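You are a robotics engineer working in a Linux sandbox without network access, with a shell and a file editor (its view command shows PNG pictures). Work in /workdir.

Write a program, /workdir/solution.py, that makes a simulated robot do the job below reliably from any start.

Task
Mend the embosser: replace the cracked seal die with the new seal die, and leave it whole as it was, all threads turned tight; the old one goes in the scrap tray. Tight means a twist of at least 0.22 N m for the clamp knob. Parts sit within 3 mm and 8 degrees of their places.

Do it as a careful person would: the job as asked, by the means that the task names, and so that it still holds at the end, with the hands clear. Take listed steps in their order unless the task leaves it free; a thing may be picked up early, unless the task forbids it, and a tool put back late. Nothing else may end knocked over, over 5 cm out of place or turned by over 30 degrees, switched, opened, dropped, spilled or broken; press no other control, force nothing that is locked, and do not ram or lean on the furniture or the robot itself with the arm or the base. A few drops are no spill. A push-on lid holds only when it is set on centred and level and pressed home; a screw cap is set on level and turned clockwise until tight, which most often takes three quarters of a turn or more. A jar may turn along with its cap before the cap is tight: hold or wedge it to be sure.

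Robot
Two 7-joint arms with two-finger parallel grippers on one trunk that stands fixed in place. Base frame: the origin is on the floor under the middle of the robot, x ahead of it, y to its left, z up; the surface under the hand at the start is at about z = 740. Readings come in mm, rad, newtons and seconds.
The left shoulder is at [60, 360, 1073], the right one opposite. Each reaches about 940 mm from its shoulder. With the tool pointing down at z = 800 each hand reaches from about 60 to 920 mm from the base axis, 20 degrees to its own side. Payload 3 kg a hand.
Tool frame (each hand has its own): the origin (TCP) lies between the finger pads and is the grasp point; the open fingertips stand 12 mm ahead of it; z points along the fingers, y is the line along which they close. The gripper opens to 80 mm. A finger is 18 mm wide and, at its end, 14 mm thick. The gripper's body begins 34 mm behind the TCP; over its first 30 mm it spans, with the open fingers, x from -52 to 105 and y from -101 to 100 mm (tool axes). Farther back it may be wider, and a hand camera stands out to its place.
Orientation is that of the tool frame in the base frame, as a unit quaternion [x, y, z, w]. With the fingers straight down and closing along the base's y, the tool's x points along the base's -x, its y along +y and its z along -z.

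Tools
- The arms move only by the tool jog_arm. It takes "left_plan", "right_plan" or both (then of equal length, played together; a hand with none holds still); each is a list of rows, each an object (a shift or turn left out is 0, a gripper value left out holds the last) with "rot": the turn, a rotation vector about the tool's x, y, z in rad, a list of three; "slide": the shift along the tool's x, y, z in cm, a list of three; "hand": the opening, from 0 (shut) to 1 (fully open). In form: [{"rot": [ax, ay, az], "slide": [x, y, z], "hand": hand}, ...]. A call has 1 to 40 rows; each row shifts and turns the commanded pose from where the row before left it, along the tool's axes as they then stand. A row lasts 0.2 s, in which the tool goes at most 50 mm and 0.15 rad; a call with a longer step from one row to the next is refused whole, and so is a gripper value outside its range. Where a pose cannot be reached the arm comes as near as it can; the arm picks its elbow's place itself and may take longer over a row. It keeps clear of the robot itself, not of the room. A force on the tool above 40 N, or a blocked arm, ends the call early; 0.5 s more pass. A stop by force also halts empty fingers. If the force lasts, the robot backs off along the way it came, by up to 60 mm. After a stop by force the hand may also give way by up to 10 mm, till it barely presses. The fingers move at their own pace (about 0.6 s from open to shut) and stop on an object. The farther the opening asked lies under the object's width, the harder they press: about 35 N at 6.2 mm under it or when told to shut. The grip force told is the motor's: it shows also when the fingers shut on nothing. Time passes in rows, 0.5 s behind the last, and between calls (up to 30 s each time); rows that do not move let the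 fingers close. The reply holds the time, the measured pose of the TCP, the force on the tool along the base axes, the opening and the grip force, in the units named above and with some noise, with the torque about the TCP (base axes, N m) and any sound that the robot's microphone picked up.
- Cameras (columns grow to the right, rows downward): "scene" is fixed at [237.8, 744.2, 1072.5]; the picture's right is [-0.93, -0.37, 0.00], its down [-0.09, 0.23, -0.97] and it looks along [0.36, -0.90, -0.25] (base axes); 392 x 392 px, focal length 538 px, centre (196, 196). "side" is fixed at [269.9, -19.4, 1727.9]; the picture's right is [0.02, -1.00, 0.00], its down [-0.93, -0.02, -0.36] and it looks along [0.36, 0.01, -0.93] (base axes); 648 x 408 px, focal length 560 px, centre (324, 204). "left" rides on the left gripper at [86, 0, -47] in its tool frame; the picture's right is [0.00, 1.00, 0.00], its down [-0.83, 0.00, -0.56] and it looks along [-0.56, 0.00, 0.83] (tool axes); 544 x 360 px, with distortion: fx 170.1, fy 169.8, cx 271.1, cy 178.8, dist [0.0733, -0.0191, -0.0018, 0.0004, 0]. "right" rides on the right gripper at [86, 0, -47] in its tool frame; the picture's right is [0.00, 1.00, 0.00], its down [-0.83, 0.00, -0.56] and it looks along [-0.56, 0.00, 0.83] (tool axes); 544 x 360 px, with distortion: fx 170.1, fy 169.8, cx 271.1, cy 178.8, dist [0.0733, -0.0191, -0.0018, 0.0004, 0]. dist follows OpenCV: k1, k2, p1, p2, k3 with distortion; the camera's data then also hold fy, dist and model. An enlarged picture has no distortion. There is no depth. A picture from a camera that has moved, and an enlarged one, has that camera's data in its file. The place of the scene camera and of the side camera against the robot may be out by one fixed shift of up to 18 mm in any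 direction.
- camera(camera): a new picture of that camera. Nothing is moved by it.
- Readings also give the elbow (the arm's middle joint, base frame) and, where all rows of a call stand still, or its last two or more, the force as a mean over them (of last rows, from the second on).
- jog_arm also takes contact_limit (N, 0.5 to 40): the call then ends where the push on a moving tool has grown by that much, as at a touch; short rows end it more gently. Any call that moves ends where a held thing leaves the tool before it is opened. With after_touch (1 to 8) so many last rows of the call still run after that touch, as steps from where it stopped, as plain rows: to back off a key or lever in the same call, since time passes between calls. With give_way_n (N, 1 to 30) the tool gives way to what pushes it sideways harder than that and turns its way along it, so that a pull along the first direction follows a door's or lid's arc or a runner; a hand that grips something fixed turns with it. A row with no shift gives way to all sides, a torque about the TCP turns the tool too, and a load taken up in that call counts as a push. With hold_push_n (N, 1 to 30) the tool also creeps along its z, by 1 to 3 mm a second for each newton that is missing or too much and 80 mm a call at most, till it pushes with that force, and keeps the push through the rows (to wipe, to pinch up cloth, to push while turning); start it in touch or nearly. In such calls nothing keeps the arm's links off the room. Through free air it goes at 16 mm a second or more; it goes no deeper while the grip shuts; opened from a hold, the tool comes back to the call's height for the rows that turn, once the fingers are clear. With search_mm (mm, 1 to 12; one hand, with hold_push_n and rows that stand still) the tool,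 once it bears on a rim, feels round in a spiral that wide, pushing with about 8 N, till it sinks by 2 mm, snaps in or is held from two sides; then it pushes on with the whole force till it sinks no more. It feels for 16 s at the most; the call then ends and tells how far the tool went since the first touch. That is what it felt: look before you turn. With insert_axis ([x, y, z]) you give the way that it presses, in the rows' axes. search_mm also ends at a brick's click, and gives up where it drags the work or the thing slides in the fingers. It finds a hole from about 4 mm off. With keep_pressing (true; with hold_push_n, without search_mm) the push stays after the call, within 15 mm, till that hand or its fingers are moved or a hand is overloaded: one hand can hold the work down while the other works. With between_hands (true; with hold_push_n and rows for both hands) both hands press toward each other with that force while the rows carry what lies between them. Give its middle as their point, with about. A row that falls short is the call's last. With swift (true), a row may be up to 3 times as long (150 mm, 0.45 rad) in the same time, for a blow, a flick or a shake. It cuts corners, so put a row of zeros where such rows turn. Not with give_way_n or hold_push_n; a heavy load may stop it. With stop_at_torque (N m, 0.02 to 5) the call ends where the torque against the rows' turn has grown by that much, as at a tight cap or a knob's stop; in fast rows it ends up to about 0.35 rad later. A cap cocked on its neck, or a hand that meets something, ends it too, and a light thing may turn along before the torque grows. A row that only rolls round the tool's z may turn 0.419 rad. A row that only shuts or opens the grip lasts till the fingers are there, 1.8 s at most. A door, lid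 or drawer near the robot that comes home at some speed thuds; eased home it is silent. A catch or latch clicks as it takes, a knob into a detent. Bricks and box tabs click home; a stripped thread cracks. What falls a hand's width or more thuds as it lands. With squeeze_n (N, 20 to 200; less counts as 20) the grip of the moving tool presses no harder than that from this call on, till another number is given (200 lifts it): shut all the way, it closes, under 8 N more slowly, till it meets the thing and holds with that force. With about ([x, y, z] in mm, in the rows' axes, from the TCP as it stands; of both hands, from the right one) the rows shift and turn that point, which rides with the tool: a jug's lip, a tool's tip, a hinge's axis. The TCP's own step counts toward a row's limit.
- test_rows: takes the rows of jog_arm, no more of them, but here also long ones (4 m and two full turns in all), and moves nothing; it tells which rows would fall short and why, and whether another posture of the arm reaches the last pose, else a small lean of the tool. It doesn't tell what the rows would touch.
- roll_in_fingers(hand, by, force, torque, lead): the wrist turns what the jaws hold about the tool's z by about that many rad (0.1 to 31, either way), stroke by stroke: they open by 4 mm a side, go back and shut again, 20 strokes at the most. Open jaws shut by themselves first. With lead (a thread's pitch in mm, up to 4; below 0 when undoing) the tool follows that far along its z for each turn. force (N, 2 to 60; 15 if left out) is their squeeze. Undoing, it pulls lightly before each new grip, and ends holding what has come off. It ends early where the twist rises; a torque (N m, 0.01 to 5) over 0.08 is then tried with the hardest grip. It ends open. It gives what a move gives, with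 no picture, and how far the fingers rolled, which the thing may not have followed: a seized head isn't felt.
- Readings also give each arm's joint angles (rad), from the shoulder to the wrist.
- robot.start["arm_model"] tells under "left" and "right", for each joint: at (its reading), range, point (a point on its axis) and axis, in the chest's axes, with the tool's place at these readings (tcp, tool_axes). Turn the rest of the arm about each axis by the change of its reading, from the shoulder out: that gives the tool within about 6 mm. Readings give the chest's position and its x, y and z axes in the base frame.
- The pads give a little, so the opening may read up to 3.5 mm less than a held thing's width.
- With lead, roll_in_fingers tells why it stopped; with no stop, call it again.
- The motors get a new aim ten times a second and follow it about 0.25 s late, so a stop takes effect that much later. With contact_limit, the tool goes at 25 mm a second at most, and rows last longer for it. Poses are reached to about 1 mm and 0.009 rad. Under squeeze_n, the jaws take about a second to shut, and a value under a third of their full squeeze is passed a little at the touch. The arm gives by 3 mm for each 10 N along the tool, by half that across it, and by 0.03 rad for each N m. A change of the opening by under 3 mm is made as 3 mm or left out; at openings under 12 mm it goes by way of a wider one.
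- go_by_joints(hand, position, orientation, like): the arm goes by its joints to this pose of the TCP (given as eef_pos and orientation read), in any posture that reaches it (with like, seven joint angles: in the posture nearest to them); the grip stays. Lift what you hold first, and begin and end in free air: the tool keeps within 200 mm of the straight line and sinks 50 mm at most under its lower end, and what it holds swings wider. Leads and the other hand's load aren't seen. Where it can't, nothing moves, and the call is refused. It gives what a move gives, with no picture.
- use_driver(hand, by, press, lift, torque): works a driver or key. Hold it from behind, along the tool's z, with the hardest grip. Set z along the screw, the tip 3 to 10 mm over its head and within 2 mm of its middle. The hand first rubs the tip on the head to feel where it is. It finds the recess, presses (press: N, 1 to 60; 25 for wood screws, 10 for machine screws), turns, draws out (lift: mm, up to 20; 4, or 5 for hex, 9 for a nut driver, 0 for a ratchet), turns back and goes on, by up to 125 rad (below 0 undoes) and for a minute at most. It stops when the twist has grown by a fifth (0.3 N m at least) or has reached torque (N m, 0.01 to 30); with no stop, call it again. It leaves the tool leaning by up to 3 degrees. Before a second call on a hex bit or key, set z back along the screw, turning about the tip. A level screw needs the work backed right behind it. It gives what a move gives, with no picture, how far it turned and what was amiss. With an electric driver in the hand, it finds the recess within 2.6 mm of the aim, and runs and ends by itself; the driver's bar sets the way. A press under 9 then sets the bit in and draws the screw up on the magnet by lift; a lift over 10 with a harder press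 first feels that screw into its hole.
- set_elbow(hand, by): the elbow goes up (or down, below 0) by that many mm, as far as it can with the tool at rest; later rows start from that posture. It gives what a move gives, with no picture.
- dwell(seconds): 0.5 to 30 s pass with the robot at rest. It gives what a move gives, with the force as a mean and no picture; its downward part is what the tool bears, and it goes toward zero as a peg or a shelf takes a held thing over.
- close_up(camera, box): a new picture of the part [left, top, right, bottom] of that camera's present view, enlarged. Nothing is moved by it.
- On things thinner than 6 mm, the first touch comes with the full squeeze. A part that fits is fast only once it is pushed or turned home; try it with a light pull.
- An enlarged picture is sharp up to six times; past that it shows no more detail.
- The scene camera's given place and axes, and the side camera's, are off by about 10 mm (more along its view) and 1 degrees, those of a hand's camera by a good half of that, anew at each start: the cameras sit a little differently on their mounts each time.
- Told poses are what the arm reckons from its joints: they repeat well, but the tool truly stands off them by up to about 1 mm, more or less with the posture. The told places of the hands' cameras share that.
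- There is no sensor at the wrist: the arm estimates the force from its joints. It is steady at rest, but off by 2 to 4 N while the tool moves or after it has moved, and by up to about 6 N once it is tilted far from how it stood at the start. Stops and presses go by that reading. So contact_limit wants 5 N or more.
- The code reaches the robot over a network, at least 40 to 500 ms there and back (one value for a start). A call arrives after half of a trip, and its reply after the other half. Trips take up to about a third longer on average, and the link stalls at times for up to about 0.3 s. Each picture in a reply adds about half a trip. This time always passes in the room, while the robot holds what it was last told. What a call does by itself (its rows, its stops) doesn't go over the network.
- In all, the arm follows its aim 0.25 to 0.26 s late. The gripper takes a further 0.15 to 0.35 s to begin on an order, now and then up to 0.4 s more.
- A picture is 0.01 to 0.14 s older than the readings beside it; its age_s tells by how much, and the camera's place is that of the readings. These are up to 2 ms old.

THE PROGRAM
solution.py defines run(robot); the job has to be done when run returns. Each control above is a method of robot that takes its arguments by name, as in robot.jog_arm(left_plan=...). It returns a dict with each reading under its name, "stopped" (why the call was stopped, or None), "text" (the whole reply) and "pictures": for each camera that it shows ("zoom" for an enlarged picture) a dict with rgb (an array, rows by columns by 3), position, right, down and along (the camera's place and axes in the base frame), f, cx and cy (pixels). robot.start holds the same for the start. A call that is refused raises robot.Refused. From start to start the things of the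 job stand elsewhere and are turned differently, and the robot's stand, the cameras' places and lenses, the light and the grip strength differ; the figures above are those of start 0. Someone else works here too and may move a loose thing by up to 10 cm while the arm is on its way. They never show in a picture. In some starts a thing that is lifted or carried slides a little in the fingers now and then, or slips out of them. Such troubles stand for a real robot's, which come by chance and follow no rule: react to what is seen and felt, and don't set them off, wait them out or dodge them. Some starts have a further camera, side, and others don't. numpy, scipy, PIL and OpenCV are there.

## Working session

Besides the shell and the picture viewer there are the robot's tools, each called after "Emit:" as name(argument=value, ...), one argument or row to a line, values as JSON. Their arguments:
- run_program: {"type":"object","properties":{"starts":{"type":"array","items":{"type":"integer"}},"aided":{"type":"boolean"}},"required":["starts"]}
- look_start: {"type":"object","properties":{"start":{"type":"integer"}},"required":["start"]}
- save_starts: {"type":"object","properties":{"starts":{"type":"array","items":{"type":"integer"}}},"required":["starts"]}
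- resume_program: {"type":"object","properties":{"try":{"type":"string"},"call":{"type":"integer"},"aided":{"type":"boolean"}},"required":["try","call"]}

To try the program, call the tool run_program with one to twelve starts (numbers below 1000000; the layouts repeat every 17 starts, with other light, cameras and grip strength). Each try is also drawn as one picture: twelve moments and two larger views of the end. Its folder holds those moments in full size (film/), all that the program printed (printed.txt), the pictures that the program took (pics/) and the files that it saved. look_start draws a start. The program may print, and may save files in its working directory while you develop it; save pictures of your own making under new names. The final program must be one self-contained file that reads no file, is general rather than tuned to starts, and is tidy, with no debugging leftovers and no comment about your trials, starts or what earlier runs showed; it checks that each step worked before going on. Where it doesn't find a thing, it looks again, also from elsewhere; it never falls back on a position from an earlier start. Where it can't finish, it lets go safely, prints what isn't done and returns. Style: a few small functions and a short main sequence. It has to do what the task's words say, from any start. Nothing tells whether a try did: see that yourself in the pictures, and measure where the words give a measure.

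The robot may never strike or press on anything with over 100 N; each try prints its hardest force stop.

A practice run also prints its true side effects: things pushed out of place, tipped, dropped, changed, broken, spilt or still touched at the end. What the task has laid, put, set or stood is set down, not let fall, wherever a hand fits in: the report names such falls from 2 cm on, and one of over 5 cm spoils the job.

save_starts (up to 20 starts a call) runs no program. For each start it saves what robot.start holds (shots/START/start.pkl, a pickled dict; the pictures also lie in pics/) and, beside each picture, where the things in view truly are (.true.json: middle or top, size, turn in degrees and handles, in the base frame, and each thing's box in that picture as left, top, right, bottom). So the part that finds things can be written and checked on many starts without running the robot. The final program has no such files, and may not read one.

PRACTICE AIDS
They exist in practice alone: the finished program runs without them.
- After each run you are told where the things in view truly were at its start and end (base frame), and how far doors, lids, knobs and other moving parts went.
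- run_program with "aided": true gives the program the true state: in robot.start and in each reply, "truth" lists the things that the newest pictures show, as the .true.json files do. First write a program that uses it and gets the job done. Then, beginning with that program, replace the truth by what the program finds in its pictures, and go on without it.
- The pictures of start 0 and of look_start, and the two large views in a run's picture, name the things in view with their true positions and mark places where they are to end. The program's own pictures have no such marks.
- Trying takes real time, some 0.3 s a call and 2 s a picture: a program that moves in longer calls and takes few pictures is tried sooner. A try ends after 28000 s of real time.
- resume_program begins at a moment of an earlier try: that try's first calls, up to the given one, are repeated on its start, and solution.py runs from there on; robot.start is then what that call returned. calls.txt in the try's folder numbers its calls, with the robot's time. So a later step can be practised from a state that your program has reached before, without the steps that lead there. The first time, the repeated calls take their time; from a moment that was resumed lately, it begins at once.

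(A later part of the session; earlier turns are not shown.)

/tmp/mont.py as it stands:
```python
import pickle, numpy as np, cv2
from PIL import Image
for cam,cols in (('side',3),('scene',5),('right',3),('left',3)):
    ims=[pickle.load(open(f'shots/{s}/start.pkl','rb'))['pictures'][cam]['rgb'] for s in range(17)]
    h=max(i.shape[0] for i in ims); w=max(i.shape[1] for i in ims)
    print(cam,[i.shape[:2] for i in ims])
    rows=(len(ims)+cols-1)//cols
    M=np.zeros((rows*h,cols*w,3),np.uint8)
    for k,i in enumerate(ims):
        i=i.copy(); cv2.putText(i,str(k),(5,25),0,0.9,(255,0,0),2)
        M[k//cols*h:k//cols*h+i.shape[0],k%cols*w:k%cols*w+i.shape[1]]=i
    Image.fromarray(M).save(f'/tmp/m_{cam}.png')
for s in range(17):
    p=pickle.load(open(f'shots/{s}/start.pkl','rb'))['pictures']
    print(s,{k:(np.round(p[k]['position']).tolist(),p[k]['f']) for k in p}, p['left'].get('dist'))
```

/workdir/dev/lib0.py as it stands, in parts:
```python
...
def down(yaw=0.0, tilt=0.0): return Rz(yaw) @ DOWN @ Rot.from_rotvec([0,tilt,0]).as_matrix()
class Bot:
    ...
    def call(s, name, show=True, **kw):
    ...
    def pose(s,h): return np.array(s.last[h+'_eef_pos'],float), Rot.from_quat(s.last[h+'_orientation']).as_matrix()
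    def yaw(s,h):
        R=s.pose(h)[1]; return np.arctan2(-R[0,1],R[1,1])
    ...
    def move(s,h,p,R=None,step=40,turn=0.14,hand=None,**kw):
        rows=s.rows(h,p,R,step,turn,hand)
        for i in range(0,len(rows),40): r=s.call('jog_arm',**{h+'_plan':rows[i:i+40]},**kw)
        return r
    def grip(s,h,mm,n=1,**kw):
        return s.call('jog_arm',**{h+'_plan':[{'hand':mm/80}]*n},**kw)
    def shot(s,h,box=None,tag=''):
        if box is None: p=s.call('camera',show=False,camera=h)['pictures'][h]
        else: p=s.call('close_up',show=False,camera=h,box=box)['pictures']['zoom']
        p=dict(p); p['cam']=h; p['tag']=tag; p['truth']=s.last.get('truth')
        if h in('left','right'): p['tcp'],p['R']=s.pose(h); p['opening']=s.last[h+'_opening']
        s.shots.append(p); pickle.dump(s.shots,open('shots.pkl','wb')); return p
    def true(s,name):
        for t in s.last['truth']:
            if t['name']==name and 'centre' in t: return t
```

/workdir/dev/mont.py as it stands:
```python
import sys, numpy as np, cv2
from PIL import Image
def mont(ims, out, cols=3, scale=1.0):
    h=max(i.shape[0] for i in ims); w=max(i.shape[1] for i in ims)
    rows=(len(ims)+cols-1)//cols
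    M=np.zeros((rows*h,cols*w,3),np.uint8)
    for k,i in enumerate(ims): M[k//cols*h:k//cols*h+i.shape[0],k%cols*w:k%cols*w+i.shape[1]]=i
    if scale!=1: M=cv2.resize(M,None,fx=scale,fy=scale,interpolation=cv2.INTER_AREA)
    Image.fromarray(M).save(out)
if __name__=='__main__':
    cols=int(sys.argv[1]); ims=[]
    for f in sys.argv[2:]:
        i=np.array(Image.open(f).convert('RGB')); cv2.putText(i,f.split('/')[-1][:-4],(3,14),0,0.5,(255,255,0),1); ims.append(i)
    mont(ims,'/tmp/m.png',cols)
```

```bash
cd /workdir; cut -c1-330 runs/009_start0/printed.txt
```

```text
2 jog_arm t 289.0 right [588.4, -177.4, 860.6] yaw -147.7 F [2.6, 0.1, -0.1] M [-0.1, 0.25, 0.12] op 56.1 0.0 q7 -3.072 stop  []
3 jog_arm t 290.2 right [588.9, -177.6, 779.6] yaw -148.0 F [0.7, 1.9, -1.3] M [-0.41, 0.17, -0.01] op 56.1 0.1 q7 -2.965 stop  []
4 jog_arm t 291.5 right [589.5, -178.1, 758.3] yaw -148.4 F [2.5, 1.0, 1.4] M [-0.21, 0.58, 0.08] op 56.1 0.1 q7 -2.936 stop  []
5 jog_arm t 293.2 right [589.5, -178.2, 758.5] yaw -148.4 F [2.4, 0.7, 1.6] M [-0.18, 0.54, 0.08] op 41.1 34.9 q7 -2.936 stop  []
6 jog_arm t 294.5 right [587.9, -177.8, 859.4] yaw -148.0 F [2.4, 2.5, -3.9] M [-0.42, 0.33, -0.01] op 41.1 35.7 q7 -3.051 stop  []
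7 jog_arm t 300.5 right [589.7, -48.7, 860.0] yaw 0.3 F [1.3, 0.5, -3.2] M [-0.24, 0.12, 0.05] op 41.1 35.2 q7 0.524 stop  []
{'name': 'seal die', 'centre': [592.0, -49.0, 850.0], 'size': [42.0, 37.0, 16.0], 'yaw': -90.0, 'tilt': 0, 'foot_top_z': [841.0, 858.0]}
9 jog_arm t 301.8 right [592.0, -51.2, 792.5] yaw 2.1 F [1.9, 2.0, -2.2] M [-0.29, 0.16, -0.05] op 41.1 34.9 q7 0.494 stop  []
10 jog_arm t 303.5 right [592.1, -51.2, 784.5] yaw 2.1 F [2.3, -0.5, 0.4] M [-0.01, 0.24, -0.02] op 41.1 35.1 q7 0.496 stop stopped in row 5 (right hand): the force on the tool changed by as much as was asked; the commanded pose now l []
11 jog_arm t 308.2 right [589.9, -50.3, 778.6] yaw 2.1 F [2.8, 0.3, 2.5] M [-0.09, 0.43, 0.07] op 40.9 34.3 q7 0.494 stop stopped in row 5 (right hand): it sank and bears again, or is held from two sides; the commanded pose is now t ['the right tool went since the first touch: [-1.7, 0.8, -5.7]']
{'name': 'seal die', 'centre': [592.0, -51.0, 769.0], 'size': [42.0, 37.0, 16.0], 'yaw': -92.0, 'tilt': 2, 'foot_top_z': [760.0, 777.0]}
13 jog_arm t 309.7 right [589.9, -50.3, 778.6] yaw 2.1 F [3.2, 1.1, 1.5] M [-0.24, 0.43, 0.05] op 51.9 0.1 q7 0.494 stop  []
14 jog_arm t 310.7 right [590.1, -50.5, 837.8] yaw 2.1 F [2.4, 1.5, -1.2] M [-0.27, 0.19, -0.02] op 51.9 0.0 q7 0.494 stop  []
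{'name': 'seal die', 'centre': [592.0, -51.0, 768.0], 'size': [42.0, 37.0, 16.0], 'yaw': -91.0, 'tilt': 0, 'foot_top_z': [760.0, 776.0]}
16 jog_arm t 313.3 right [499.8, -300.0, 951.1] yaw 0.1 F [1.9, 1.7, -0.1] M [-0.33, 0.27, -0.1] op 51.9 0.0 q7 0.157 stop  []
17 jog_arm t 314.9 left [440.0, 231.0, 880.4] yaw -0.1 F [-0.3, -0.9, 0.7] M [0.09, 0.16, 0.06] op 48.0 0.2 q7 0.314 stop  []
18 jog_arm t 316.2 left [440.2, 229.6, 799.1] yaw -0.1 F [-0.7, -0.8, 1.8] M [0.17, -0.02, 0.16] op 48.0 0.2 q7 0.415 stop  []
19 jog_arm t 318.1 left [440.5, 229.8, 778.8] yaw 0.3 F [-0.2, -2.0, 1.6] M [0.26, 0.01, 0.18] op 48.0 0.0 q7 0.447 stop  []
20 jog_arm t 319.8 left [440.0, 230.7, 778.8] yaw 0.3 F [-1.2, -1.9, 3.6] M [0.22, 0.38, 0.14] op 27.9 34.7 q7 0.447 stop  []
22 jog_arm t 321.6 left [440.4, 229.3, 905.3] yaw -0.1 F [0.7, -0.3, -5.9] M [0.05, -0.04, -0.09] op 27.9 35.0 q7 0.3 stop  []
23 jog_arm t 324.2 left [635.1, -50.5, 903.4] yaw -0.2 F [0.3, 0.5, -6.1] M [-0.01, 0.07, 0.04] op 27.9 34.9 q7 0.719 stop  []
{'name': 'embosser head', 'centre': [630.0, -50.0, 892.0], 'size': [36.0, 116.0, 52.0], 'yaw': -90.0, 'tilt': 0, 'foot_top_z': [866.0, 918.0]}
25 jog_arm t 325.7 left [636.3, -48.2, 881.2] yaw 1.1 F [0.4, 0.3, -4.2] M [0.03, -0.09, 0.08] op 27.9 35.1 q7 0.742 stop  []
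26 jog_arm t 327.6 left [637.2, -48.4, 866.8] yaw 1.3 F [0.0, 0.3, -3.1] M [0.02, -0.14, 0.1] op 27.9 35.0 q7 0.744 stop stopped in row 6 (left hand): the force on the tool changed by as much as was asked; the commanded pose now li []
27 jog_arm t 335.8 left [626.2, -48.7, 857.9] yaw 0.5 F [1.1, -6.1, 1.5] M [-0.14, 0.23, -0.19] op 27.9 34.7 q7 0.737 stop  ['the left tool went since the first touch: [-11.2, -0.1, -8.5]']
{'name': 'embosser head', 'centre': [624.0, -49.0, 844.0], 'size': [36.0, 116.0, 52.0], 'yaw': -90.0, 'tilt': 13, 'foot_top_z': [806.0, 883.0]}
```

```bash
cd /workdir; sed -n 104,108p runs/009_start0/calls.txt; cat > dev/e6.py <<'EOF'
def run(robot):
    b=Bot(robot)
    h='left'
    b.call('dwell',seconds=0.5)
    # small steps: how finely does the arm follow?
    for d in ([0.03,0,0],[0.03,0,0],[0.03,0,0],[-0.03,0,0],[-0.03,0,0],[-0.03,0,0],[0,0.03,0],[0,0.03,0],[0,-0.03,0],[0,-0.03,0],[0,0,0]):
        b.call('jog_arm',left_plan=[{'slide':d}])
    b.call('dwell',seconds=1)
    b.move(h,[636.5,-48.5,812],down(0.0),step=4,contact_limit=5)
    b.shot('scene',[85,130,245,290]); print(b.true('embosser head'))
    b.call('jog_arm',left_plan=[{}]*5,hold_push_n=2,search_mm=3); b.shot('scene',[85,130,245,290]); print(b.true('embosser head'))
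EOF
cat dev/lib0.py dev/e6.py > solution.py
```

```text
104 324.2 s jog_arm
105 324.4 s camera
106 325.7 s jog_arm
107 327.6 s jog_arm
108 335.8 s jog_arm
```

Emit:
resume_program(
  try="runs/009_start0",
  call=106,
  aided=true,
)

```text
start 0: the program ran to its end; ended at 350 s after 17 calls; force stops 0; side effects: em head is still touched; picture: runs/010_start0/film.png
truly, at the start (base frame, mm): seal die middle [587.0, -179.0, 748.0], turned 122.0 degrees; embosser head middle [630.0, -50.0, 806.0], turned -90.0 degrees; clamp knob middle [670.0, -50.0, 842.0], turned -90.0 degrees; cracked seal die middle [592.0, -50.0, 768.0], turned -90.0 degrees; scrap tray top [625.0, 230.0, 744.0], turned -90.0 degrees; scrap tray middle [625.0, 230.0, 754.0], turned -90.0 degrees; embosser plunger middle [590.0, -50.0, 815.0], slid to -0.0 (shut 0.0, open 4.0); leaflet middle [938.0, -167.0, 873.0], turned -89.0 degrees
truly, at the end (base frame, mm): seal die middle [592.0, -51.0, 768.0], turned -91.0 degrees; embosser head middle [630.0, -50.0, 812.0], turned -90.0 degrees; clamp knob middle [600.0, -261.0, 752.0], turned 88.0 degrees; cracked seal die middle [624.0, 221.0, 752.0], turned -90.0 degrees; scrap tray top [625.0, 230.0, 744.0], turned -90.0 degrees; embosser plunger middle [590.0, -50.0, 821.0], slid to -0.0 (shut 0.0, open 4.0); scrap tray middle [625.0, 230.0, 754.0], turned -90.0 degrees; leaflet middle [938.0, -167.0, 873.0], turned -89.0 degrees
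truly, parts that move: embosser plunger slides from 0 (shut) to 4 (open) mm: -0 at the start, -0 to -0 on the way, -0 at the end
1 dwell t 326.8 right [500.4, -299.6, 950.8] yaw -0.1 F [2.1, 0.8, -1.1] M [-0.25, 0.35, 0.0] op 51.9 0.0 q7 0.159 stop  []
2 jog_arm t 327.7 left [636.3, -48.1, 881.1] yaw 1.3 F [0.4, 0.4, -4.3] M [0.03, -0.09, 0.09] op 27.9 34.5 q7 0.742 stop  []
3 jog_arm t 328.5 left [636.3, -48.1, 881.1] yaw 1.3 F [0.4, 0.4, -4.3] M [0.03, -0.09, 0.08] op 27.9 34.7 q7 0.742 stop  []
4 jog_arm t 329.4 left [636.3, -48.1, 881.1] yaw 1.3 F [0.3, 0.3, -4.3] M [0.03, -0.09, 0.09] op 27.9 35.2 q7 0.742 stop  []
5 jog_arm t 330.2 left [636.3, -48.1, 881.1] yaw 1.3 F [0.3, 0.4, -4.2] M [0.04, -0.09, 0.09] op 27.9 34.7 q7 0.742 stop  []
6 jog_arm t 331.0 left [636.3, -48.1, 881.1] yaw 1.3 F [0.4, 0.4, -4.3] M [0.03, -0.1, 0.09] op 27.9 35.2 q7 0.742 stop  []
7 jog_arm t 331.9 left [636.3, -48.1, 881.1] yaw 1.3 F [0.4, 0.3, -4.2] M [0.04, -0.1, 0.08] op 27.9 35.2 q7 0.742 stop  []
8 jog_arm t 332.8 left [636.3, -48.1, 881.1] yaw 1.3 F [0.3, 0.4, -4.2] M [0.03, -0.11, 0.09] op 27.9 35.3 q7 0.742 stop  []
9 jog_arm t 333.6 left [636.3, -48.1, 881.1] yaw 1.3 F [0.4, 0.4, -4.3] M [0.03, -0.09, 0.09] op 27.9 35.0 q7 0.742 stop  []
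10 jog_arm t 334.5 left [636.3, -48.0, 881.1] yaw 1.3 F [0.5, 0.5, -4.3] M [0.02, -0.09, 0.08] op 27.9 35.5 q7 0.742 stop  []
11 jog_arm t 335.3 left [636.3, -48.1, 881.1] yaw 1.3 F [0.4, 0.4, -4.3] M [0.02, -0.1, 0.09] op 27.9 34.8 q7 0.742 stop  []
12 jog_arm t 336.2 left [636.3, -48.1, 881.1] yaw 1.3 F [0.4, 0.4, -4.3] M [0.03, -0.09, 0.08] op 27.9 35.3 q7 0.742 stop  []
13 dwell t 337.8 right [500.4, -299.6, 950.8] yaw -0.1 F [2.3, 0.7, -1.1] M [-0.23, 0.36, 0.0] op 51.9 0.1 q7 0.159 stop  []
14 jog_arm t 339.7 left [637.2, -48.4, 866.5] yaw 1.3 F [0.1, 0.0, -2.5] M [0.11, 0.0, 0.21] op 27.9 35.2 q7 0.744 stop stopped in row 6 (left hand): the force on the tool changed by as much as was asked; the commanded pose now li []
{'name': 'embosser head', 'centre': [633.0, -49.0, 854.0], 'size': [36.0, 116.0, 52.0], 'yaw': -89.0, 'tilt': 1, 'foot_top_z': [827.0, 880.0]}
16 jog_arm t 349.4 left [634.5, -49.8, 824.4] yaw -0.1 F [0.6, -0.2, -3.1] M [0.16, 0.03, 0.16] op 27.9 35.1 q7 0.712 stop  ['the left tool went since the first touch: [-2.6, -1.1, -41.8]']
{'name': 'embosser head', 'centre': [630.0, -50.0, 812.0], 'size': [36.0, 116.0, 52.0], 'yaw': -90.0, 'tilt': 1, 'foot_top_z': [785.0, 838.0]}
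```

```bash
cd /workdir; cut -c1-130 runs/010_start0/printed.txt | head -9
```

```text
1 dwell t 326.8 right [500.4, -299.6, 950.8] yaw -0.1 F [2.1, 0.8, -1.1] M [-0.25, 0.35, 0.0] op 51.9 0.0 q7 0.159 stop  []
2 jog_arm t 327.7 left [636.3, -48.1, 881.1] yaw 1.3 F [0.4, 0.4, -4.3] M [0.03, -0.09, 0.09] op 27.9 34.5 q7 0.742 stop  []
3 jog_arm t 328.5 left [636.3, -48.1, 881.1] yaw 1.3 F [0.4, 0.4, -4.3] M [0.03, -0.09, 0.08] op 27.9 34.7 q7 0.742 stop  []
4 jog_arm t 329.4 left [636.3, -48.1, 881.1] yaw 1.3 F [0.3, 0.3, -4.3] M [0.03, -0.09, 0.09] op 27.9 35.2 q7 0.742 stop  []
5 jog_arm t 330.2 left [636.3, -48.1, 881.1] yaw 1.3 F [0.3, 0.4, -4.2] M [0.04, -0.09, 0.09] op 27.9 34.7 q7 0.742 stop  []
6 jog_arm t 331.0 left [636.3, -48.1, 881.1] yaw 1.3 F [0.4, 0.4, -4.3] M [0.03, -0.1, 0.09] op 27.9 35.2 q7 0.742 stop  []
7 jog_arm t 331.9 left [636.3, -48.1, 881.1] yaw 1.3 F [0.4, 0.3, -4.2] M [0.04, -0.1, 0.08] op 27.9 35.2 q7 0.742 stop  []
8 jog_arm t 332.8 left [636.3, -48.1, 881.1] yaw 1.3 F [0.3, 0.4, -4.2] M [0.03, -0.11, 0.09] op 27.9 35.3 q7 0.742 stop  []
9 jog_arm t 333.6 left [636.3, -48.1, 881.1] yaw 1.3 F [0.4, 0.4, -4.3] M [0.03, -0.09, 0.09] op 27.9 35.0 q7 0.742 stop  []
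```

```bash
cd /workdir; tail -2 runs/010_start0/calls.txt; cat > dev/e7.py <<'EOF'
def run(robot):
    b=Bot(robot)
    h='left'
    b.call('dwell',seconds=0.5,show=False)
    p,R=b.pose(h)
    b.move(h,p+[0,0,-12],R,step=3,contact_limit=7)
    b.grip(h,50)
    b.move(h,p+[0,0,80],R)
    b.move(h,[480,250,980],R)
    h='right'
    b.move(h,[600,-261,830],down(0.39),hand=0.7); b.shot(h); print(b.true('clamp knob'))
    b.move(h,[600,-261,780],down(0.39))
    b.move(h,[600,-261,759],down(0.39))
    b.grip(h,0); b.shot(h,[170,150,370,282])
    b.move(h,[600,-261,890],down(0.39))
    b.move(h,[671.5,-49,890],down(3.4)); b.shot(h,[170,150,370,282]); print(b.true('clamp knob'))
    b.move(h,[671.5,-49,875],down(3.4))
    b.move(h,[671.5,-49,850],down(3.4),step=3,contact_limit=5);  b.shot('scene',[110,175,160,225]); print(b.true('clamp knob'))
    b.call('jog_arm',right_plan=[{}]*5,hold_push_n=5,search_mm=3); b.shot('scene',[110,175,160,225]); print(b.true('clamp knob'))
    for i in range(5):
        r=b.call('roll_in_fingers',hand=h,by=31,lead=1.25,force=15,torque=0.32)
        b.shot('scene',[110,175,160,225]); print(b.true('clamp knob'))
        if r['stopped']: break
EOF
cat dev/lib0.py dev/e7.py > solution.py
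```

```text
122 349.4 s jog_arm
123 349.6 s close_up
```

Emit:
resume_program(
  try="runs/010_start0",
  call=123,
  aided=true,
)

```text
start 0: the program ran to its end; ended at 538 s after 25 calls; force stops 0; side effects: none; picture: runs/011_start0/film.png
truly, at the start (base frame, mm): seal die middle [587.0, -179.0, 748.0], turned 122.0 degrees; embosser head middle [630.0, -50.0, 806.0], turned -90.0 degrees; clamp knob middle [670.0, -50.0, 842.0], turned -90.0 degrees; cracked seal die middle [592.0, -50.0, 768.0], turned -90.0 degrees; scrap tray top [625.0, 230.0, 744.0], turned -90.0 degrees; scrap tray middle [625.0, 230.0, 754.0], turned -90.0 degrees; embosser plunger middle [590.0, -50.0, 815.0], slid to -0.0 (shut 0.0, open 4.0); leaflet middle [938.0, -167.0, 873.0], turned -89.0 degrees
truly, at the end (base frame, mm): seal die middle [592.0, -51.0, 768.0], turned -91.0 degrees; embosser head middle [630.0, -50.0, 806.0], turned -90.0 degrees; clamp knob middle [670.0, -50.0, 842.0], turned -110.0 degrees; cracked seal die middle [624.0, 221.0, 752.0], turned -90.0 degrees; scrap tray top [625.0, 230.0, 744.0], turned -90.0 degrees; embosser plunger middle [590.0, -50.0, 815.0], slid to -0.0 (shut 0.0, open 4.0); scrap tray middle [625.0, 230.0, 754.0], turned -90.0 degrees; leaflet middle [938.0, -167.0, 873.0], turned -89.0 degrees
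truly, parts that move: embosser plunger slides from 0 (shut) to 4 (open) mm: -0 at the start, -0 to -0 on the way, -0 at the end
99.8, -260.9, 758.6] yaw 22.6 F [1.6, 1.4, 0.7] M [-0.32, 0.06, 0.08] op 35.2 35.3 q7 -0.251 stop  []
12 jog_arm t 364.3 right [600.2, -260.8, 890.4] yaw 22.6 F [1.0, 0.7, -1.4] M [-0.2, 0.31, 0.1] op 35.2 35.1 q7 -0.234 stop  []
13 jog_arm t 369.4 right [672.5, -49.9, 890.0] yaw -165.6 F [2.4, -1.4, -0.1] M [-0.05, 0.36, 0.13] op 35.2 35.1 q7 -2.719 stop  []
{'name': 'clamp knob', 'centre': [672.0, -50.0, 884.0], 'size': [38.0, 38.0, 24.0], 'yaw': -99.0, 'tilt': 0, 'foot_top_z': [871.0, 896.0]}
15 jog_arm t 370.5 right [672.1, -47.9, 874.6] yaw -165.2 F [2.9, 0.9, -0.5] M [-0.2, 0.25, 0.06] op 35.2 34.4 q7 -2.716 stop  []
16 jog_arm t 372.5 right [671.3, -49.2, 862.0] yaw -165.2 F [1.3, 1.8, -0.4] M [-0.41, 0.1, -0.02] op 35.2 34.6 q7 -2.71 stop stopped in row 6 (right hand): the force on the tool changed by as much as was asked; the commanded pose now l []
{'name': 'clamp knob', 'centre': [671.0, -49.0, 855.0], 'size': [38.0, 38.0, 24.0], 'yaw': -99.0, 'tilt': 1, 'foot_top_z': [843.0, 868.0]}
18 jog_arm t 375.8 right [670.7, -49.9, 856.1] yaw -165.2 F [2.9, -0.5, 0.4] M [-0.07, 0.2, 0.05] op 35.2 33.9 q7 -2.709 stop stopped in row 5 (right hand): it sank and bears again, or is held from two sides; the commanded pose is now t ['the right tool went since the first touch: [-0.6, -0.8, -6.0]']
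{'name': 'clamp knob', 'centre': [670.0, -50.0, 849.0], 'size': [38.0, 38.0, 24.0], 'yaw': -98.0, 'tilt': 0, 'foot_top_z': [837.0, 861.0]}
20 roll_in_fingers t 444.9 right [669.9, -50.5, 851.9] yaw -96.3 F [3.3, 1.0, 0.8] M [-0.14, 0.46, 0.02] op 54.1 0.1 q7 1.997 stop  ['fingers rolled: 20.769', 'strokes: 7']
{'name': 'clamp knob', 'centre': [670.0, -50.0, 845.0], 'size': [38.0, 38.0, 24.0], 'yaw': 151.0, 'tilt': 0, 'foot_top_z': [833.0, 857.0]}
22 roll_in_fingers t 511.9 right [670.0, -49.8, 849.5] yaw -97.0 F [1.2, 1.0, 1.7] M [-0.25, 0.06, 0.1] op 53.9 0.0 q7 2.018 stop  ['fingers rolled: 15.708', 'strokes: 6']
{'name': 'clamp knob', 'centre': [670.0, -50.0, 842.0], 'size': [38.0, 38.0, 24.0], 'yaw': -30.0, 'tilt': 0, 'foot_top_z': [830.0, 854.0]}
24 roll_in_fingers t 537.4 right [669.4, -50.1, 849.5] yaw 3.2 F [3.0, 1.1, -2.4] M [-0.1, 0.43, -0.04] op 53.9 0.1 q7 0.44 stop the twist at the wrist rose to the torque asked for ['fingers rolled: 1.117', 'strokes: 3', 'stopped: the twist at the wrist rose to the torque asked for']
{'name': 'clamp knob', 'centre': [670.0, -50.0, 842.0], 'size': [38.0, 38.0, 24.0], 'yaw': -110.0, 'tilt': 0, 'foot_top_z': [830.0, 854.0]}
```

```bash
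cd /workdir; cut -c1-200 runs/011_start0/printed.txt | head -14
```

```text
2 jog_arm t 352.4 left [634.3, -50.2, 819.0] yaw 0.4 F [0.5, -1.0, -1.2] M [0.26, 0.12, 0.17] op 27.9 35.6 q7 0.721 stop stopped in row 4 (left hand): the force on the tool changed by as much as was a
3 jog_arm t 353.4 left [633.9, -50.4, 818.9] yaw 0.4 F [0.7, -0.6, 2.0] M [0.12, 0.04, -0.1] op 49.9 0.0 q7 0.717 stop  []
4 jog_arm t 354.6 left [634.2, -49.2, 905.1] yaw -0.2 F [-0.4, 0.1, 0.2] M [0.05, 0.11, -0.09] op 49.9 0.0 q7 0.695 stop  []
5 jog_arm t 357.1 left [479.9, 249.9, 978.2] yaw -0.2 F [2.0, 0.0, -1.4] M [0.13, 0.17, 0.05] op 49.9 0.1 q7 0.187 stop  []
6 jog_arm t 358.7 right [599.3, -260.5, 830.5] yaw 22.3 F [1.7, 1.8, 0.1] M [-0.25, 0.28, 0.02] op 55.9 0.2 q7 -0.244 stop  []
{'name': 'clamp knob', 'centre': [600.0, -261.0, 752.0], 'size': [38.0, 38.0, 24.0], 'yaw': 88.0, 'tilt': 0, 'foot_top_z': [740.0, 764.0]}
8 jog_arm t 360.0 right [600.8, -261.4, 780.4] yaw 22.1 F [1.7, 1.8, -0.4] M [-0.26, 0.28, 0.06] op 55.9 0.1 q7 -0.255 stop  []
9 jog_arm t 360.9 right [600.1, -260.9, 758.7] yaw 22.6 F [1.6, 1.5, 0.7] M [-0.31, 0.06, 0.08] op 55.9 0.0 q7 -0.251 stop  []
10 jog_arm t 362.6 right [599.8, -260.9, 758.6] yaw 22.6 F [1.6, 1.4, 0.7] M [-0.32, 0.06, 0.08] op 35.2 35.3 q7 -0.251 stop  []
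12 jog_arm t 364.3 right [600.2, -260.8, 890.4] yaw 22.6 F [1.0, 0.7, -1.4] M [-0.2, 0.31, 0.1] op 35.2 35.1 q7 -0.234 stop  []
13 jog_arm t 369.4 right [672.5, -49.9, 890.0] yaw -165.6 F [2.4, -1.4, -0.1] M [-0.05, 0.36, 0.13] op 35.2 35.1 q7 -2.719 stop  []
{'name': 'clamp knob', 'centre': [672.0, -50.0, 884.0], 'size': [38.0, 38.0, 24.0], 'yaw': -99.0, 'tilt': 0, 'foot_top_z': [871.0, 896.0]}
15 jog_arm t 370.5 right [672.1, -47.9, 874.6] yaw -165.2 F [2.9, 0.9, -0.5] M [-0.2, 0.25, 0.06] op 35.2 34.4 q7 -2.716 stop  []
16 jog_arm t 372.5 right [671.3, -49.2, 862.0] yaw -165.2 F [1.3, 1.8, -0.4] M [-0.41, 0.1, -0.02] op 35.2 34.6 q7 -2.71 stop stopped in row 6 (right hand): the force on the tool changed by as much as
```

```bash
cd /workdir; tail -2 runs/011_start0/calls.txt; cat > dev/e8.py <<'EOF'
def run(robot):
    b=Bot(robot)
    h='right'
    b.call('dwell',seconds=0.5,show=False)
    def rep(tag):
        b.call('close_up',show=False,camera='scene',box=[110,175,160,225])
        print(tag,'yaw %.1f'%np.degrees(b.yaw(h)),'Mz',b.last[h+'_moment'][2],'op',b.last[h+'_opening'],b.last[h+'_grip_force'],'knob',b.true('clamp knob')['yaw'],b.true('clamp knob')['centre'])
    p,R=b.pose(h)
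    b.move(h,p,down(np.radians(-110+22.5+90+45)),show=False); rep('free ccw')
    b.move(h,p,down(np.radians(-110+22.5+90+135)),show=False); rep('free ccw')
    b.move(h,p,down(np.radians(-110+22.5+90+90)),show=False); rep('free cw')
    b.grip(h,0,show=False); rep('grip')
    for i in range(22):
        r=b.call('jog_arm',show=False,right_plan=[{'rot':[0,0,0.02]}]*2)
        rep(str(i)+' '+' '.join(l for l in r['text'].split('\n') if not l.startswith(('left_','right','chest','time_s'))))
EOF
cat dev/lib0.py dev/e8.py > solution.py
```

```text
147 537.4 s roll_in_fingers
148 537.6 s close_up
```

Emit:
resume_program(
  try="runs/011_start0",
  call=148,
  aided=true,
)

```text
start 0: the program ran to its end; ended at 576 s after 53 calls; force stops 0; side effects: em knob is still touched; picture: runs/012_start0/film.png
truly, at the start (base frame, mm): seal die middle [587.0, -179.0, 748.0], turned 122.0 degrees; embosser head middle [630.0, -50.0, 806.0], turned -90.0 degrees; clamp knob middle [670.0, -50.0, 842.0], turned -90.0 degrees; cracked seal die middle [592.0, -50.0, 768.0], turned -90.0 degrees; scrap tray top [625.0, 230.0, 744.0], turned -90.0 degrees; scrap tray middle [625.0, 230.0, 754.0], turned -90.0 degrees; embosser plunger middle [590.0, -50.0, 815.0], slid to -0.0 (shut 0.0, open 4.0); leaflet middle [938.0, -167.0, 873.0], turned -89.0 degrees
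truly, at the end (base frame, mm): seal die middle [592.0, -51.0, 768.0], turned -91.0 degrees; embosser head middle [630.0, -50.0, 806.0], turned -90.0 degrees; clamp knob middle [670.0, -50.0, 842.0], turned -117.0 degrees; cracked seal die middle [624.0, 221.0, 752.0], turned -90.0 degrees; scrap tray top [625.0, 230.0, 744.0], turned -90.0 degrees; embosser plunger middle [590.0, -50.0, 815.0], slid to -0.0 (shut 0.0, open 4.0); scrap tray middle [625.0, 230.0, 754.0], turned -90.0 degrees; leaflet middle [938.0, -167.0, 873.0], turned -89.0 degrees
truly, parts that move: embosser plunger slides from 0 (shut) to 4 (open) mm: -0 at the start, -0 to -0 on the way, -0 at the end
free ccw yaw 47.6 Mz 0.04 op 53.9 0.0 knob -110.0 [670.0, -50.0, 842.0]
free ccw yaw 137.7 Mz 0.24 op 53.9 0.1 knob -110.0 [670.0, -50.0, 842.0]
free cw yaw 92.4 Mz -0.11 op 53.9 0.0 knob -110.0 [670.0, -50.0, 842.0]
grip yaw 92.3 Mz 0.03 op 34.8 34.9 knob -110.0 [670.0, -50.0, 842.0]
0  yaw 91.3 Mz 0.51 op 34.8 35.7 knob -111.0 [670.0, -50.0, 842.0]
1  yaw 89.4 Mz 0.63 op 34.8 34.6 knob -112.0 [670.0, -50.0, 842.0]
2  yaw 87.1 Mz 0.45 op 34.8 35.2 knob -114.0 [670.0, -50.0, 842.0]
3  yaw 84.8 Mz 0.53 op 35.2 35.3 knob -114.0 [670.0, -50.0, 842.0]
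4  yaw 82.6 Mz 0.74 op 35.6 35.2 knob -115.0 [670.0, -50.0, 842.0]
5  yaw 80.2 Mz 0.51 op 36.1 35.0 knob -115.0 [670.0, -50.0, 842.0]
6  yaw 77.7 Mz 0.55 op 36.3 35.3 knob -116.0 [670.0, -50.0, 842.0]
7  yaw 75.3 Mz 0.42 op 36.5 35.0 knob -116.0 [670.0, -50.0, 842.0]
8  yaw 72.9 Mz 0.56 op 36.7 35.1 knob -116.0 [670.0, -50.0, 842.0]
9  yaw 70.5 Mz 0.58 op 37.0 35.2 knob -117.0 [670.0, -50.0, 842.0]
10  yaw 68.2 Mz 0.36 op 37.2 35.4 knob -117.0 [670.0, -50.0, 842.0]
11  yaw 65.8 Mz 0.45 op 37.2 35.0 knob -117.0 [670.0, -50.0, 842.0]
12  yaw 63.2 Mz 0.31 op 37.4 34.6 knob -117.0 [670.0, -50.0, 842.0]
13  yaw 61.0 Mz 0.36 op 37.4 35.2 knob -117.0 [670.0, -50.0, 842.0]
14  yaw 58.6 Mz 0.24 op 37.2 35.4 knob -118.0 [670.0, -50.0, 842.0]
15  yaw 56.1 Mz 0.28 op 37.2 34.9 knob -118.0 [670.0, -50.0, 842.0]
16  yaw 53.7 Mz 0.22 op 36.7 34.9 knob -118.0 [670.0, -50.0, 842.0]
17  yaw 51.1 Mz -0.01 op 36.5 34.8 knob -118.0 [670.0, -50.0, 842.0]
18  yaw 48.9 Mz 0.01 op 36.3 35.5 knob -118.0 [670.0, -50.0, 842.0]
19  yaw 46.4 Mz 0.03 op 35.9 35.0 knob -118.0 [670.0, -50.0, 842.0]
20  yaw 44.0 Mz -0.08 op 35.2 35.0 knob -118.0 [670.0, -50.0, 842.0]
21  yaw 41.5 Mz 0.16 op 34.8 34.6 knob -117.0 [670.0, -50.0, 842.0]
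```

```bash
cd /workdir; cat > dev/feat.py <<'EOF'
import pickle, numpy as np, cv2, sys
sys.path.insert(0,'dev')
from mont import mont
S=[]
for r in ('003','006','008','009','011'):
    for p in pickle.load(open(f'runs/{r}_start0/shots.pkl','rb')):
        p['run']=r; S.append(p)
for i,p in enumerate(S): print(i,p['run'],p['cam'],p['rgb'].shape[:2],round(p['f']), 'dist' in p, np.round(p.get('tcp',[0])), [k for k in p if k not in('rgb','position','right','down','along','f','cx','cy','cam','tag','truth','tcp','R','opening','run','age_s')])
pickle.dump(S,open('/tmp/S0.pkl','wb'))
out=[]
for i in (3,10,18,20,26):
    im=cv2.GaussianBlur(S[i]['rgb'].astype(np.float32),(0,0),1.0)
    lg=np.log(im+8)
    a=lg[...,0]-lg[...,1]; b=lg[...,2]-lg[...,1]
    out+= [S[i]['rgb'], cv2.applyColorMap(np.clip((a+0.4)*140,0,255).astype(np.uint8),cv2.COLORMAP_TURBO)[...,::-1], cv2.applyColorMap(np.clip((b+1.2)*170,0,255).astype(np.uint8),cv2.COLORMAP_TURBO)[...,::-1]]
mont(out,'/tmp/m.png',3,0.7)
EOF
python3 dev/feat.py
```

```text
0 003 right (360, 544) 170 True [630. -49. 942.] ['fy', 'dist', 'model']
1 003 right (358, 544) 468 False [630. -49. 942.] []
2 003 right (360, 544) 170 True [630. -50. 942.] ['fy', 'dist', 'model']
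3 003 right (358, 544) 468 False [630. -50. 942.] []
4 003 right (360, 544) 170 True [630. -51. 942.] ['fy', 'dist', 'model']
5 003 right (358, 544) 468 False [630. -51. 942.] []
6 003 right (360, 544) 170 True [670. -50. 902.] ['fy', 'dist', 'model']
7 003 right (360, 544) 170 True [670. -50. 851.] ['fy', 'dist', 'model']
8 003 right (360, 544) 170 True [670. -50. 856.] ['fy', 'dist', 'model']
9 003 scene (392, 392) 1759 False [0] []
10 006 right (358, 544) 646 False [ 600. -260.  829.] []
11 006 left (360, 544) 170 True [635. -50. 827.] ['fy', 'dist', 'model']
12 006 scene (392, 392) 1319 False [0] []
13 006 left (360, 544) 170 True [635. -50. 906.] ['fy', 'dist', 'model']
14 006 scene (392, 392) 1319 False [0] []
15 006 scene (392, 392) 1759 False [0] []
16 006 right (360, 544) 170 True [661. -52. 901.] ['fy', 'dist', 'model']
17 006 right (358, 544) 474 False [661. -52. 901.] []
18 006 right (358, 544) 473 False [631. -19. 880.] []
19 008 right (358, 544) 649 False [590. -50. 780.] []
20 008 right (358, 544) 466 False [590. -49. 869.] []
21 008 right (360, 544) 170 True [623. 219. 871.] ['fy', 'dist', 'model']
22 008 right (360, 544) 170 True [621. 222. 844.] ['fy', 'dist', 'model']
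23 008 right (358, 544) 655 False [649. -49. 880.] []
24 008 right (358, 544) 466 False [590. -51. 820.] []
25 008 right (358, 544) 661 False [ 659. -179.  861.] []
26 009 right (358, 544) 466 False [590. -49. 860.] []
27 009 right (358, 544) 466 False [590. -50. 779.] []
28 009 right (358, 544) 649 False [590. -50. 838.] []
29 009 left (360, 544) 170 True [440. 231. 779.] ['fy', 'dist', 'model']
30 009 left (360, 544) 170 True [635. -50. 903.] ['fy', 'dist', 'model']
31 009 scene (392, 392) 1319 False [0] []
32 011 right (360, 544) 170 True [ 599. -260.  830.] ['fy', 'dist', 'model']
33 011 right (358, 544) 469 False [ 600. -261.  759.] []
34 011 right (358, 544) 469 False [672. -50. 890.] []
35 011 scene (392, 392) 4222 False [0] []
36 011 scene (392, 392) 4222 False [0] []
37 011 scene (392, 392) 4222 False [0] []
38 011 scene (392, 392) 4222 False [0] []
39 011 scene (392, 392) 4222 False [0] []
```

View /tmp/m.png

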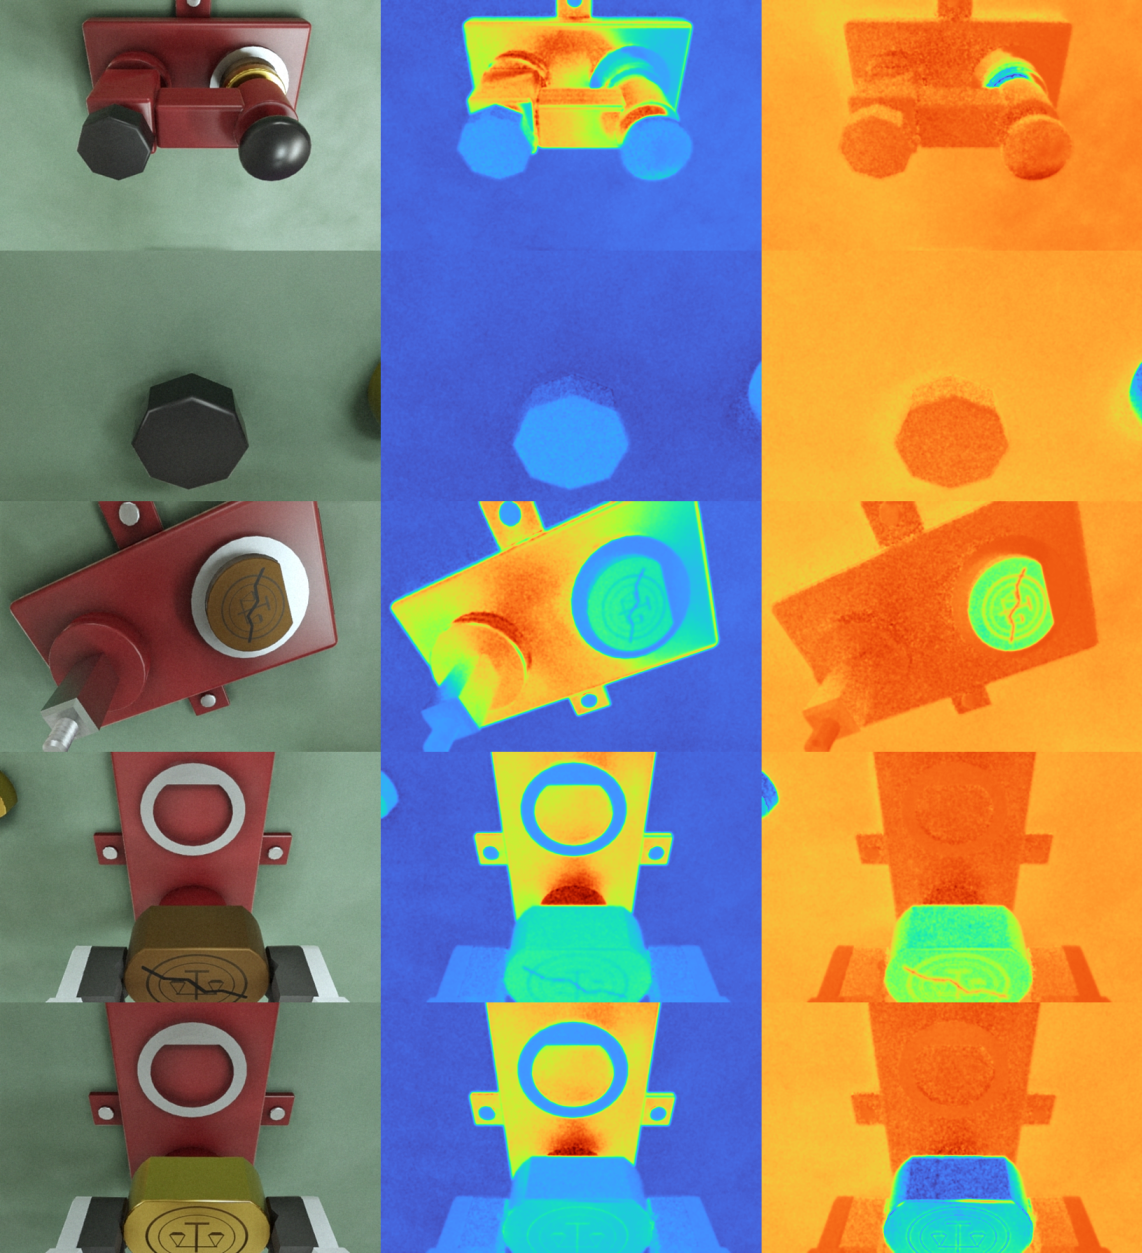

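```bash
cd /workdir; cat > dev/dims.py <<'EOF'
import pickle, numpy as np, cv2, sys
sys.path.insert(0,'dev')
from mont import mont
from scipy.spatial.transform import Rotation as Rot
from scipy.optimize import least_squares
from scipy.ndimage import map_coordinates
S=pickle.load(open('/tmp/S0.pkl','rb'))
RED,YEL,DARK,PALE=0,1,2,3
class View:
    def __init__(s,p):
        rgb=p['rgb']
        if 'dist' in p:
            K=np.array([[p['f'],0,p['cx']],[0,p['fy'],p['cy']],[0,0,1]]); K2=K.copy(); K2[1,1]=p['f']
            rgb=cv2.undistort(rgb,K,np.array(p['dist'],float),None,K2)
        s.rgb=rgb; s.eye=np.array(p['position'],float); s.axes=np.array([p['right'],p['down'],p['along']],float); s.f=p['f']; s.c=np.array([p['cx'],p['cy']]); s.cam=p['cam']
        im=cv2.GaussianBlur(rgb.astype(np.float32),(0,0),1.0)+8
        r,g,b=im.transpose(2,0,1); t=r+g+b
        s.ft=np.array([np.log(r/g),np.log(g/b),-np.log(t),-np.log(r/g)])
    def proj(s,P,m):
        q=((P-s.eye)@s.axes.T-m[:3])@Rot.from_rotvec(m[3:]).as_matrix()
        return q[:,:2]/q[:,2:]*s.f+s.c-HALF
HALF=float(sys.argv[1]) if len(sys.argv)>1 else 0.5
def circ(r,n=32,x=0,y=0): a=np.arange(n)*2*np.pi/n; return np.c_[x+r*np.cos(a),y+r*np.sin(a)]
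def rect(a,b,x=0,y=0,c=0.01): return np.array([[x+i*(a-e),y+j*(b-f)] for i in(-1,1) for j in(-1,1) for e,f in((0,c),(c,0))])
def prism(o,z0,z1,c=0):
    if not c: return np.r_[np.c_[o,np.full(len(o),z0)],np.c_[o,np.full(len(o),z1)]]
    m=o.mean(0); h=abs(o-m).max(0); i=m+(o-m)*(1-c/h)
    return np.r_[prism(o,z0+c,z1-c),prism(i,z0,z1)]
D=dict(ba=75,bb=40,bz=20,bx=0,tw=10,ty=61,tz=4,boy=51,bor=4.5,boz=7,rr=28.5,rz=26,rx=-40,cr=23,sl=18,sz=50,bw=14,b0=22,b1=48,hr=18,h0=18,h1=50,ur=21,uz=8,dr=18,dz=72,dh=8,kr=19,kz=8,dier=21,flat=16,pw=9,pz=87,stz=104)
def die(d): o=circ(d['dier'],48); o[:,0]=np.maximum(o[:,0],-d['flat']); return o
def model(d,kind):
    M=[]
    if kind!='x':
        M+=[(prism(rect(d['ba'],d['bb'],d['bx'],0,1.7),0,d['bz'],1.7),RED),(prism(rect(d['tw'],d['ty']),0,d['tz']),RED)]
        M+=[(prism(circ(d['bor'],16,0,s*d['boy']),d['boz']-0.5,d['boz']),PALE) for s in(-1,1)]
        M+=[(prism(circ(d['rr'],32,d['rx']),d['rz']-0.1,d['rz']),PALE),(prism(circ(d['cr'],32,40),20,40),RED)]
    if kind in('die','all'): M+=[(prism(die(d),26,36)+[-40,0,0],YEL)]
    if kind!='all': M+=[(prism(rect(d['pw'],d['pw'],40),40,d['pz']),PALE),(prism(circ(4,16,40),80,d['stz']),PALE)]
    if kind=='all':
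        z=np.array([0,0,40])
        M+=[(prism(circ(d['ur'],32,-40),0,d['uz'])+z,YEL),(prism(rect(d['sl'],d['sl'],40,0,1.5),0,d['sz'],1.5)+z,RED),(prism(rect(30,d['bw']),d['b0'],d['b1'],1.2)+z,RED),(prism(circ(d['hr'],32,-40),d['h0'],d['h1'],1)+z,RED)]
        M+=[(np.vstack([np.c_[circ(d['dr']*np.cos(t),32,-40),np.full(32,40+d['dz']+d['dh']*np.sin(t))] for t in np.linspace(-1.2,1.2,9)]),DARK)]
        M+=[(prism(circ(d['kr'],8,40),90+d['kz'],114),DARK)]
    return M
def samples(M,v,m,o):
    px=[v.proj(V+o,m) for V,_ in M]; H=[cv2.convexHull(p.astype(np.float32),returnPoints=False)[:,0] for p in px]
    out=[]
    for k,(V,ch) in enumerate(M):
        for a,b in zip(H[k],np.roll(H[k],-1)):
            e=px[k][b]-px[k][a]; L=np.linalg.norm(e)
            if L<1: continue
            n=np.array([e[1],-e[0]])/L; cnt=max(1,int(L/6))
            for t in (np.arange(cnt)+.5)/cnt:
                p=v.proj((V[a]*(1-t)+V[b]*t+o)[None],m)[0]
                if not(8<p[0]<v.rgb.shape[1]-8 and 8<p[1]<v.rgb.shape[0]-8): continue
                if any(j!=k and (j>k or M[j][1]==ch) and cv2.pointPolygonTest(px[j][H[j]].astype(np.float32),(float(p[0]),float(p[1])),True)>-3 for j in range(len(M))): continue
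                out.append((k,a,b,t,ch,p,n))
    return out
use=[(1,'all'),(3,'all'),(5,'all'),(17,'die'),(18,'die'),(23,'bare'),(24,'bare'),(20,'bare'),(26,'bare'),(28,'die')]
V=[(View(S[i]),k) for i,k in use]
keys=list(D); x=np.r_[np.zeros(6),[D[k] for k in keys]].astype(float); x0=x.copy(); o=np.array([630,-50,740.])
for rng in (22,14,8,5,4,3,3):
    d=dict(zip(keys,x[6:])); obs=[]
    for v,kind in V:
        ss=samples(model(d,kind),v,x[:6],o); t=np.arange(-rng-1,rng+1.01,0.5); ob=[]
        for k,a,b,tt,ch,p,n in ss:
            q=p+t[:,None]*n; pr=map_coordinates(v.ft[ch],q.T[::-1],order=1,mode='nearest'); g=pr[:-4]-pr[4:]; i=g.argmax()
            if g[i]>0.08 and 0<i<len(g)-1:
                off=0.5*(g[i-1]-g[i+1])/(g[i-1]-2*g[i]+g[i+1]-1e-9)
                ob.append((k,a,b,tt,q[i+2]+n*off*0.5,n))
        obs.append(ob)
    def res(x):
        d=dict(zip(keys,x[6:])); R=[]
        for (v,kind),ob in zip(V,obs):
            M=model(d,kind); P=np.array([M[k][0][a]*(1-t)+M[k][0][b]*t for k,a,b,t,_,_ in ob])+o
            R.append(((v.proj(P,x[:6])-np.array([q[4] for q in ob]))*np.array([q[5] for q in ob])).sum(1))
        return np.r_[np.concatenate(R),(x-x0)[6:]*(0.5 if rng<10 else 10)]
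    r=least_squares(res,x,loss='cauchy',f_scale=max(1,rng/4),max_nfev=12); x=r.x
    print(rng,np.round(x[:3],2),np.round(np.degrees(x[3:6]),2),np.median(abs(r.fun)))
print({k:round(float(a),2) for k,a in zip(keys,x[6:])})
out=[]
for (v,kind),ob in zip(V,obs):
    im=v.rgb.copy()
    for s in samples(model(dict(zip(keys,x[6:])),kind),v,x[:6],o): cv2.circle(im,tuple(np.round(s[5]*4).astype(int).tolist()),4,(0,255,255),-1,cv2.LINE_AA,2)
    out.append(im)
mont([out[i] for i in (0,1,2,4,6,9)],'/tmp/m.png',3)
EOF
time python3 dev/dims.py 0.5
```

```text
22 [-0.75  0.63 -2.29] [-0.27  0.04  0.01] 0.7974660829589606
14 [-0.74  1.31 -2.69] [-0.16  0.03  0.05] 0.5601982108577566
8 [-0.72  1.13 -2.76] [-0.24  0.01  0.06] 0.5258863291528318
5 [-0.72  0.96 -2.69] [-0.28  0.01  0.07] 0.4958816579770845
4 [-0.71  1.02 -2.49] [-0.23  0.    0.08] 0.46950670268680805
3 [-0.7   0.98 -2.37] [-0.22  0.    0.08] 0.4631192128369434
3 [-0.7   0.95 -2.33] [-0.22  0.    0.08] 0.45868983057302243
{'ba': 76.66, 'bb': 41.22, 'bz': 19.04, 'bx': -2.89, 'tw': 11.56, 'ty': 63.44, 'tz': 4.16, 'boy': 54.02, 'bor': 5.22, 'boz': 7.18, 'rr': 28.36, 'rz': 25.49, 'rx': -39.86, 'cr': 22.61, 'sl': 17.26, 'sz': 49.88, 'bw': 13.75, 'b0': 22.0, 'b1': 47.89, 'hr': 18.09, 'h0': 18.0, 'h1': 50.06, 'ur': 19.02, 'uz': 8.0, 'dr': 17.64, 'dz': 72.0, 'dh': 10.42, 'kr': 17.47, 'kz': 4.34, 'dier': 20.3, 'flat': 15.93, 'pw': 7.89, 'pz': 87.0, 'stz': 104.0}
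real	0m29.446s
user	0m34.620s
sys	0m0.203s
```

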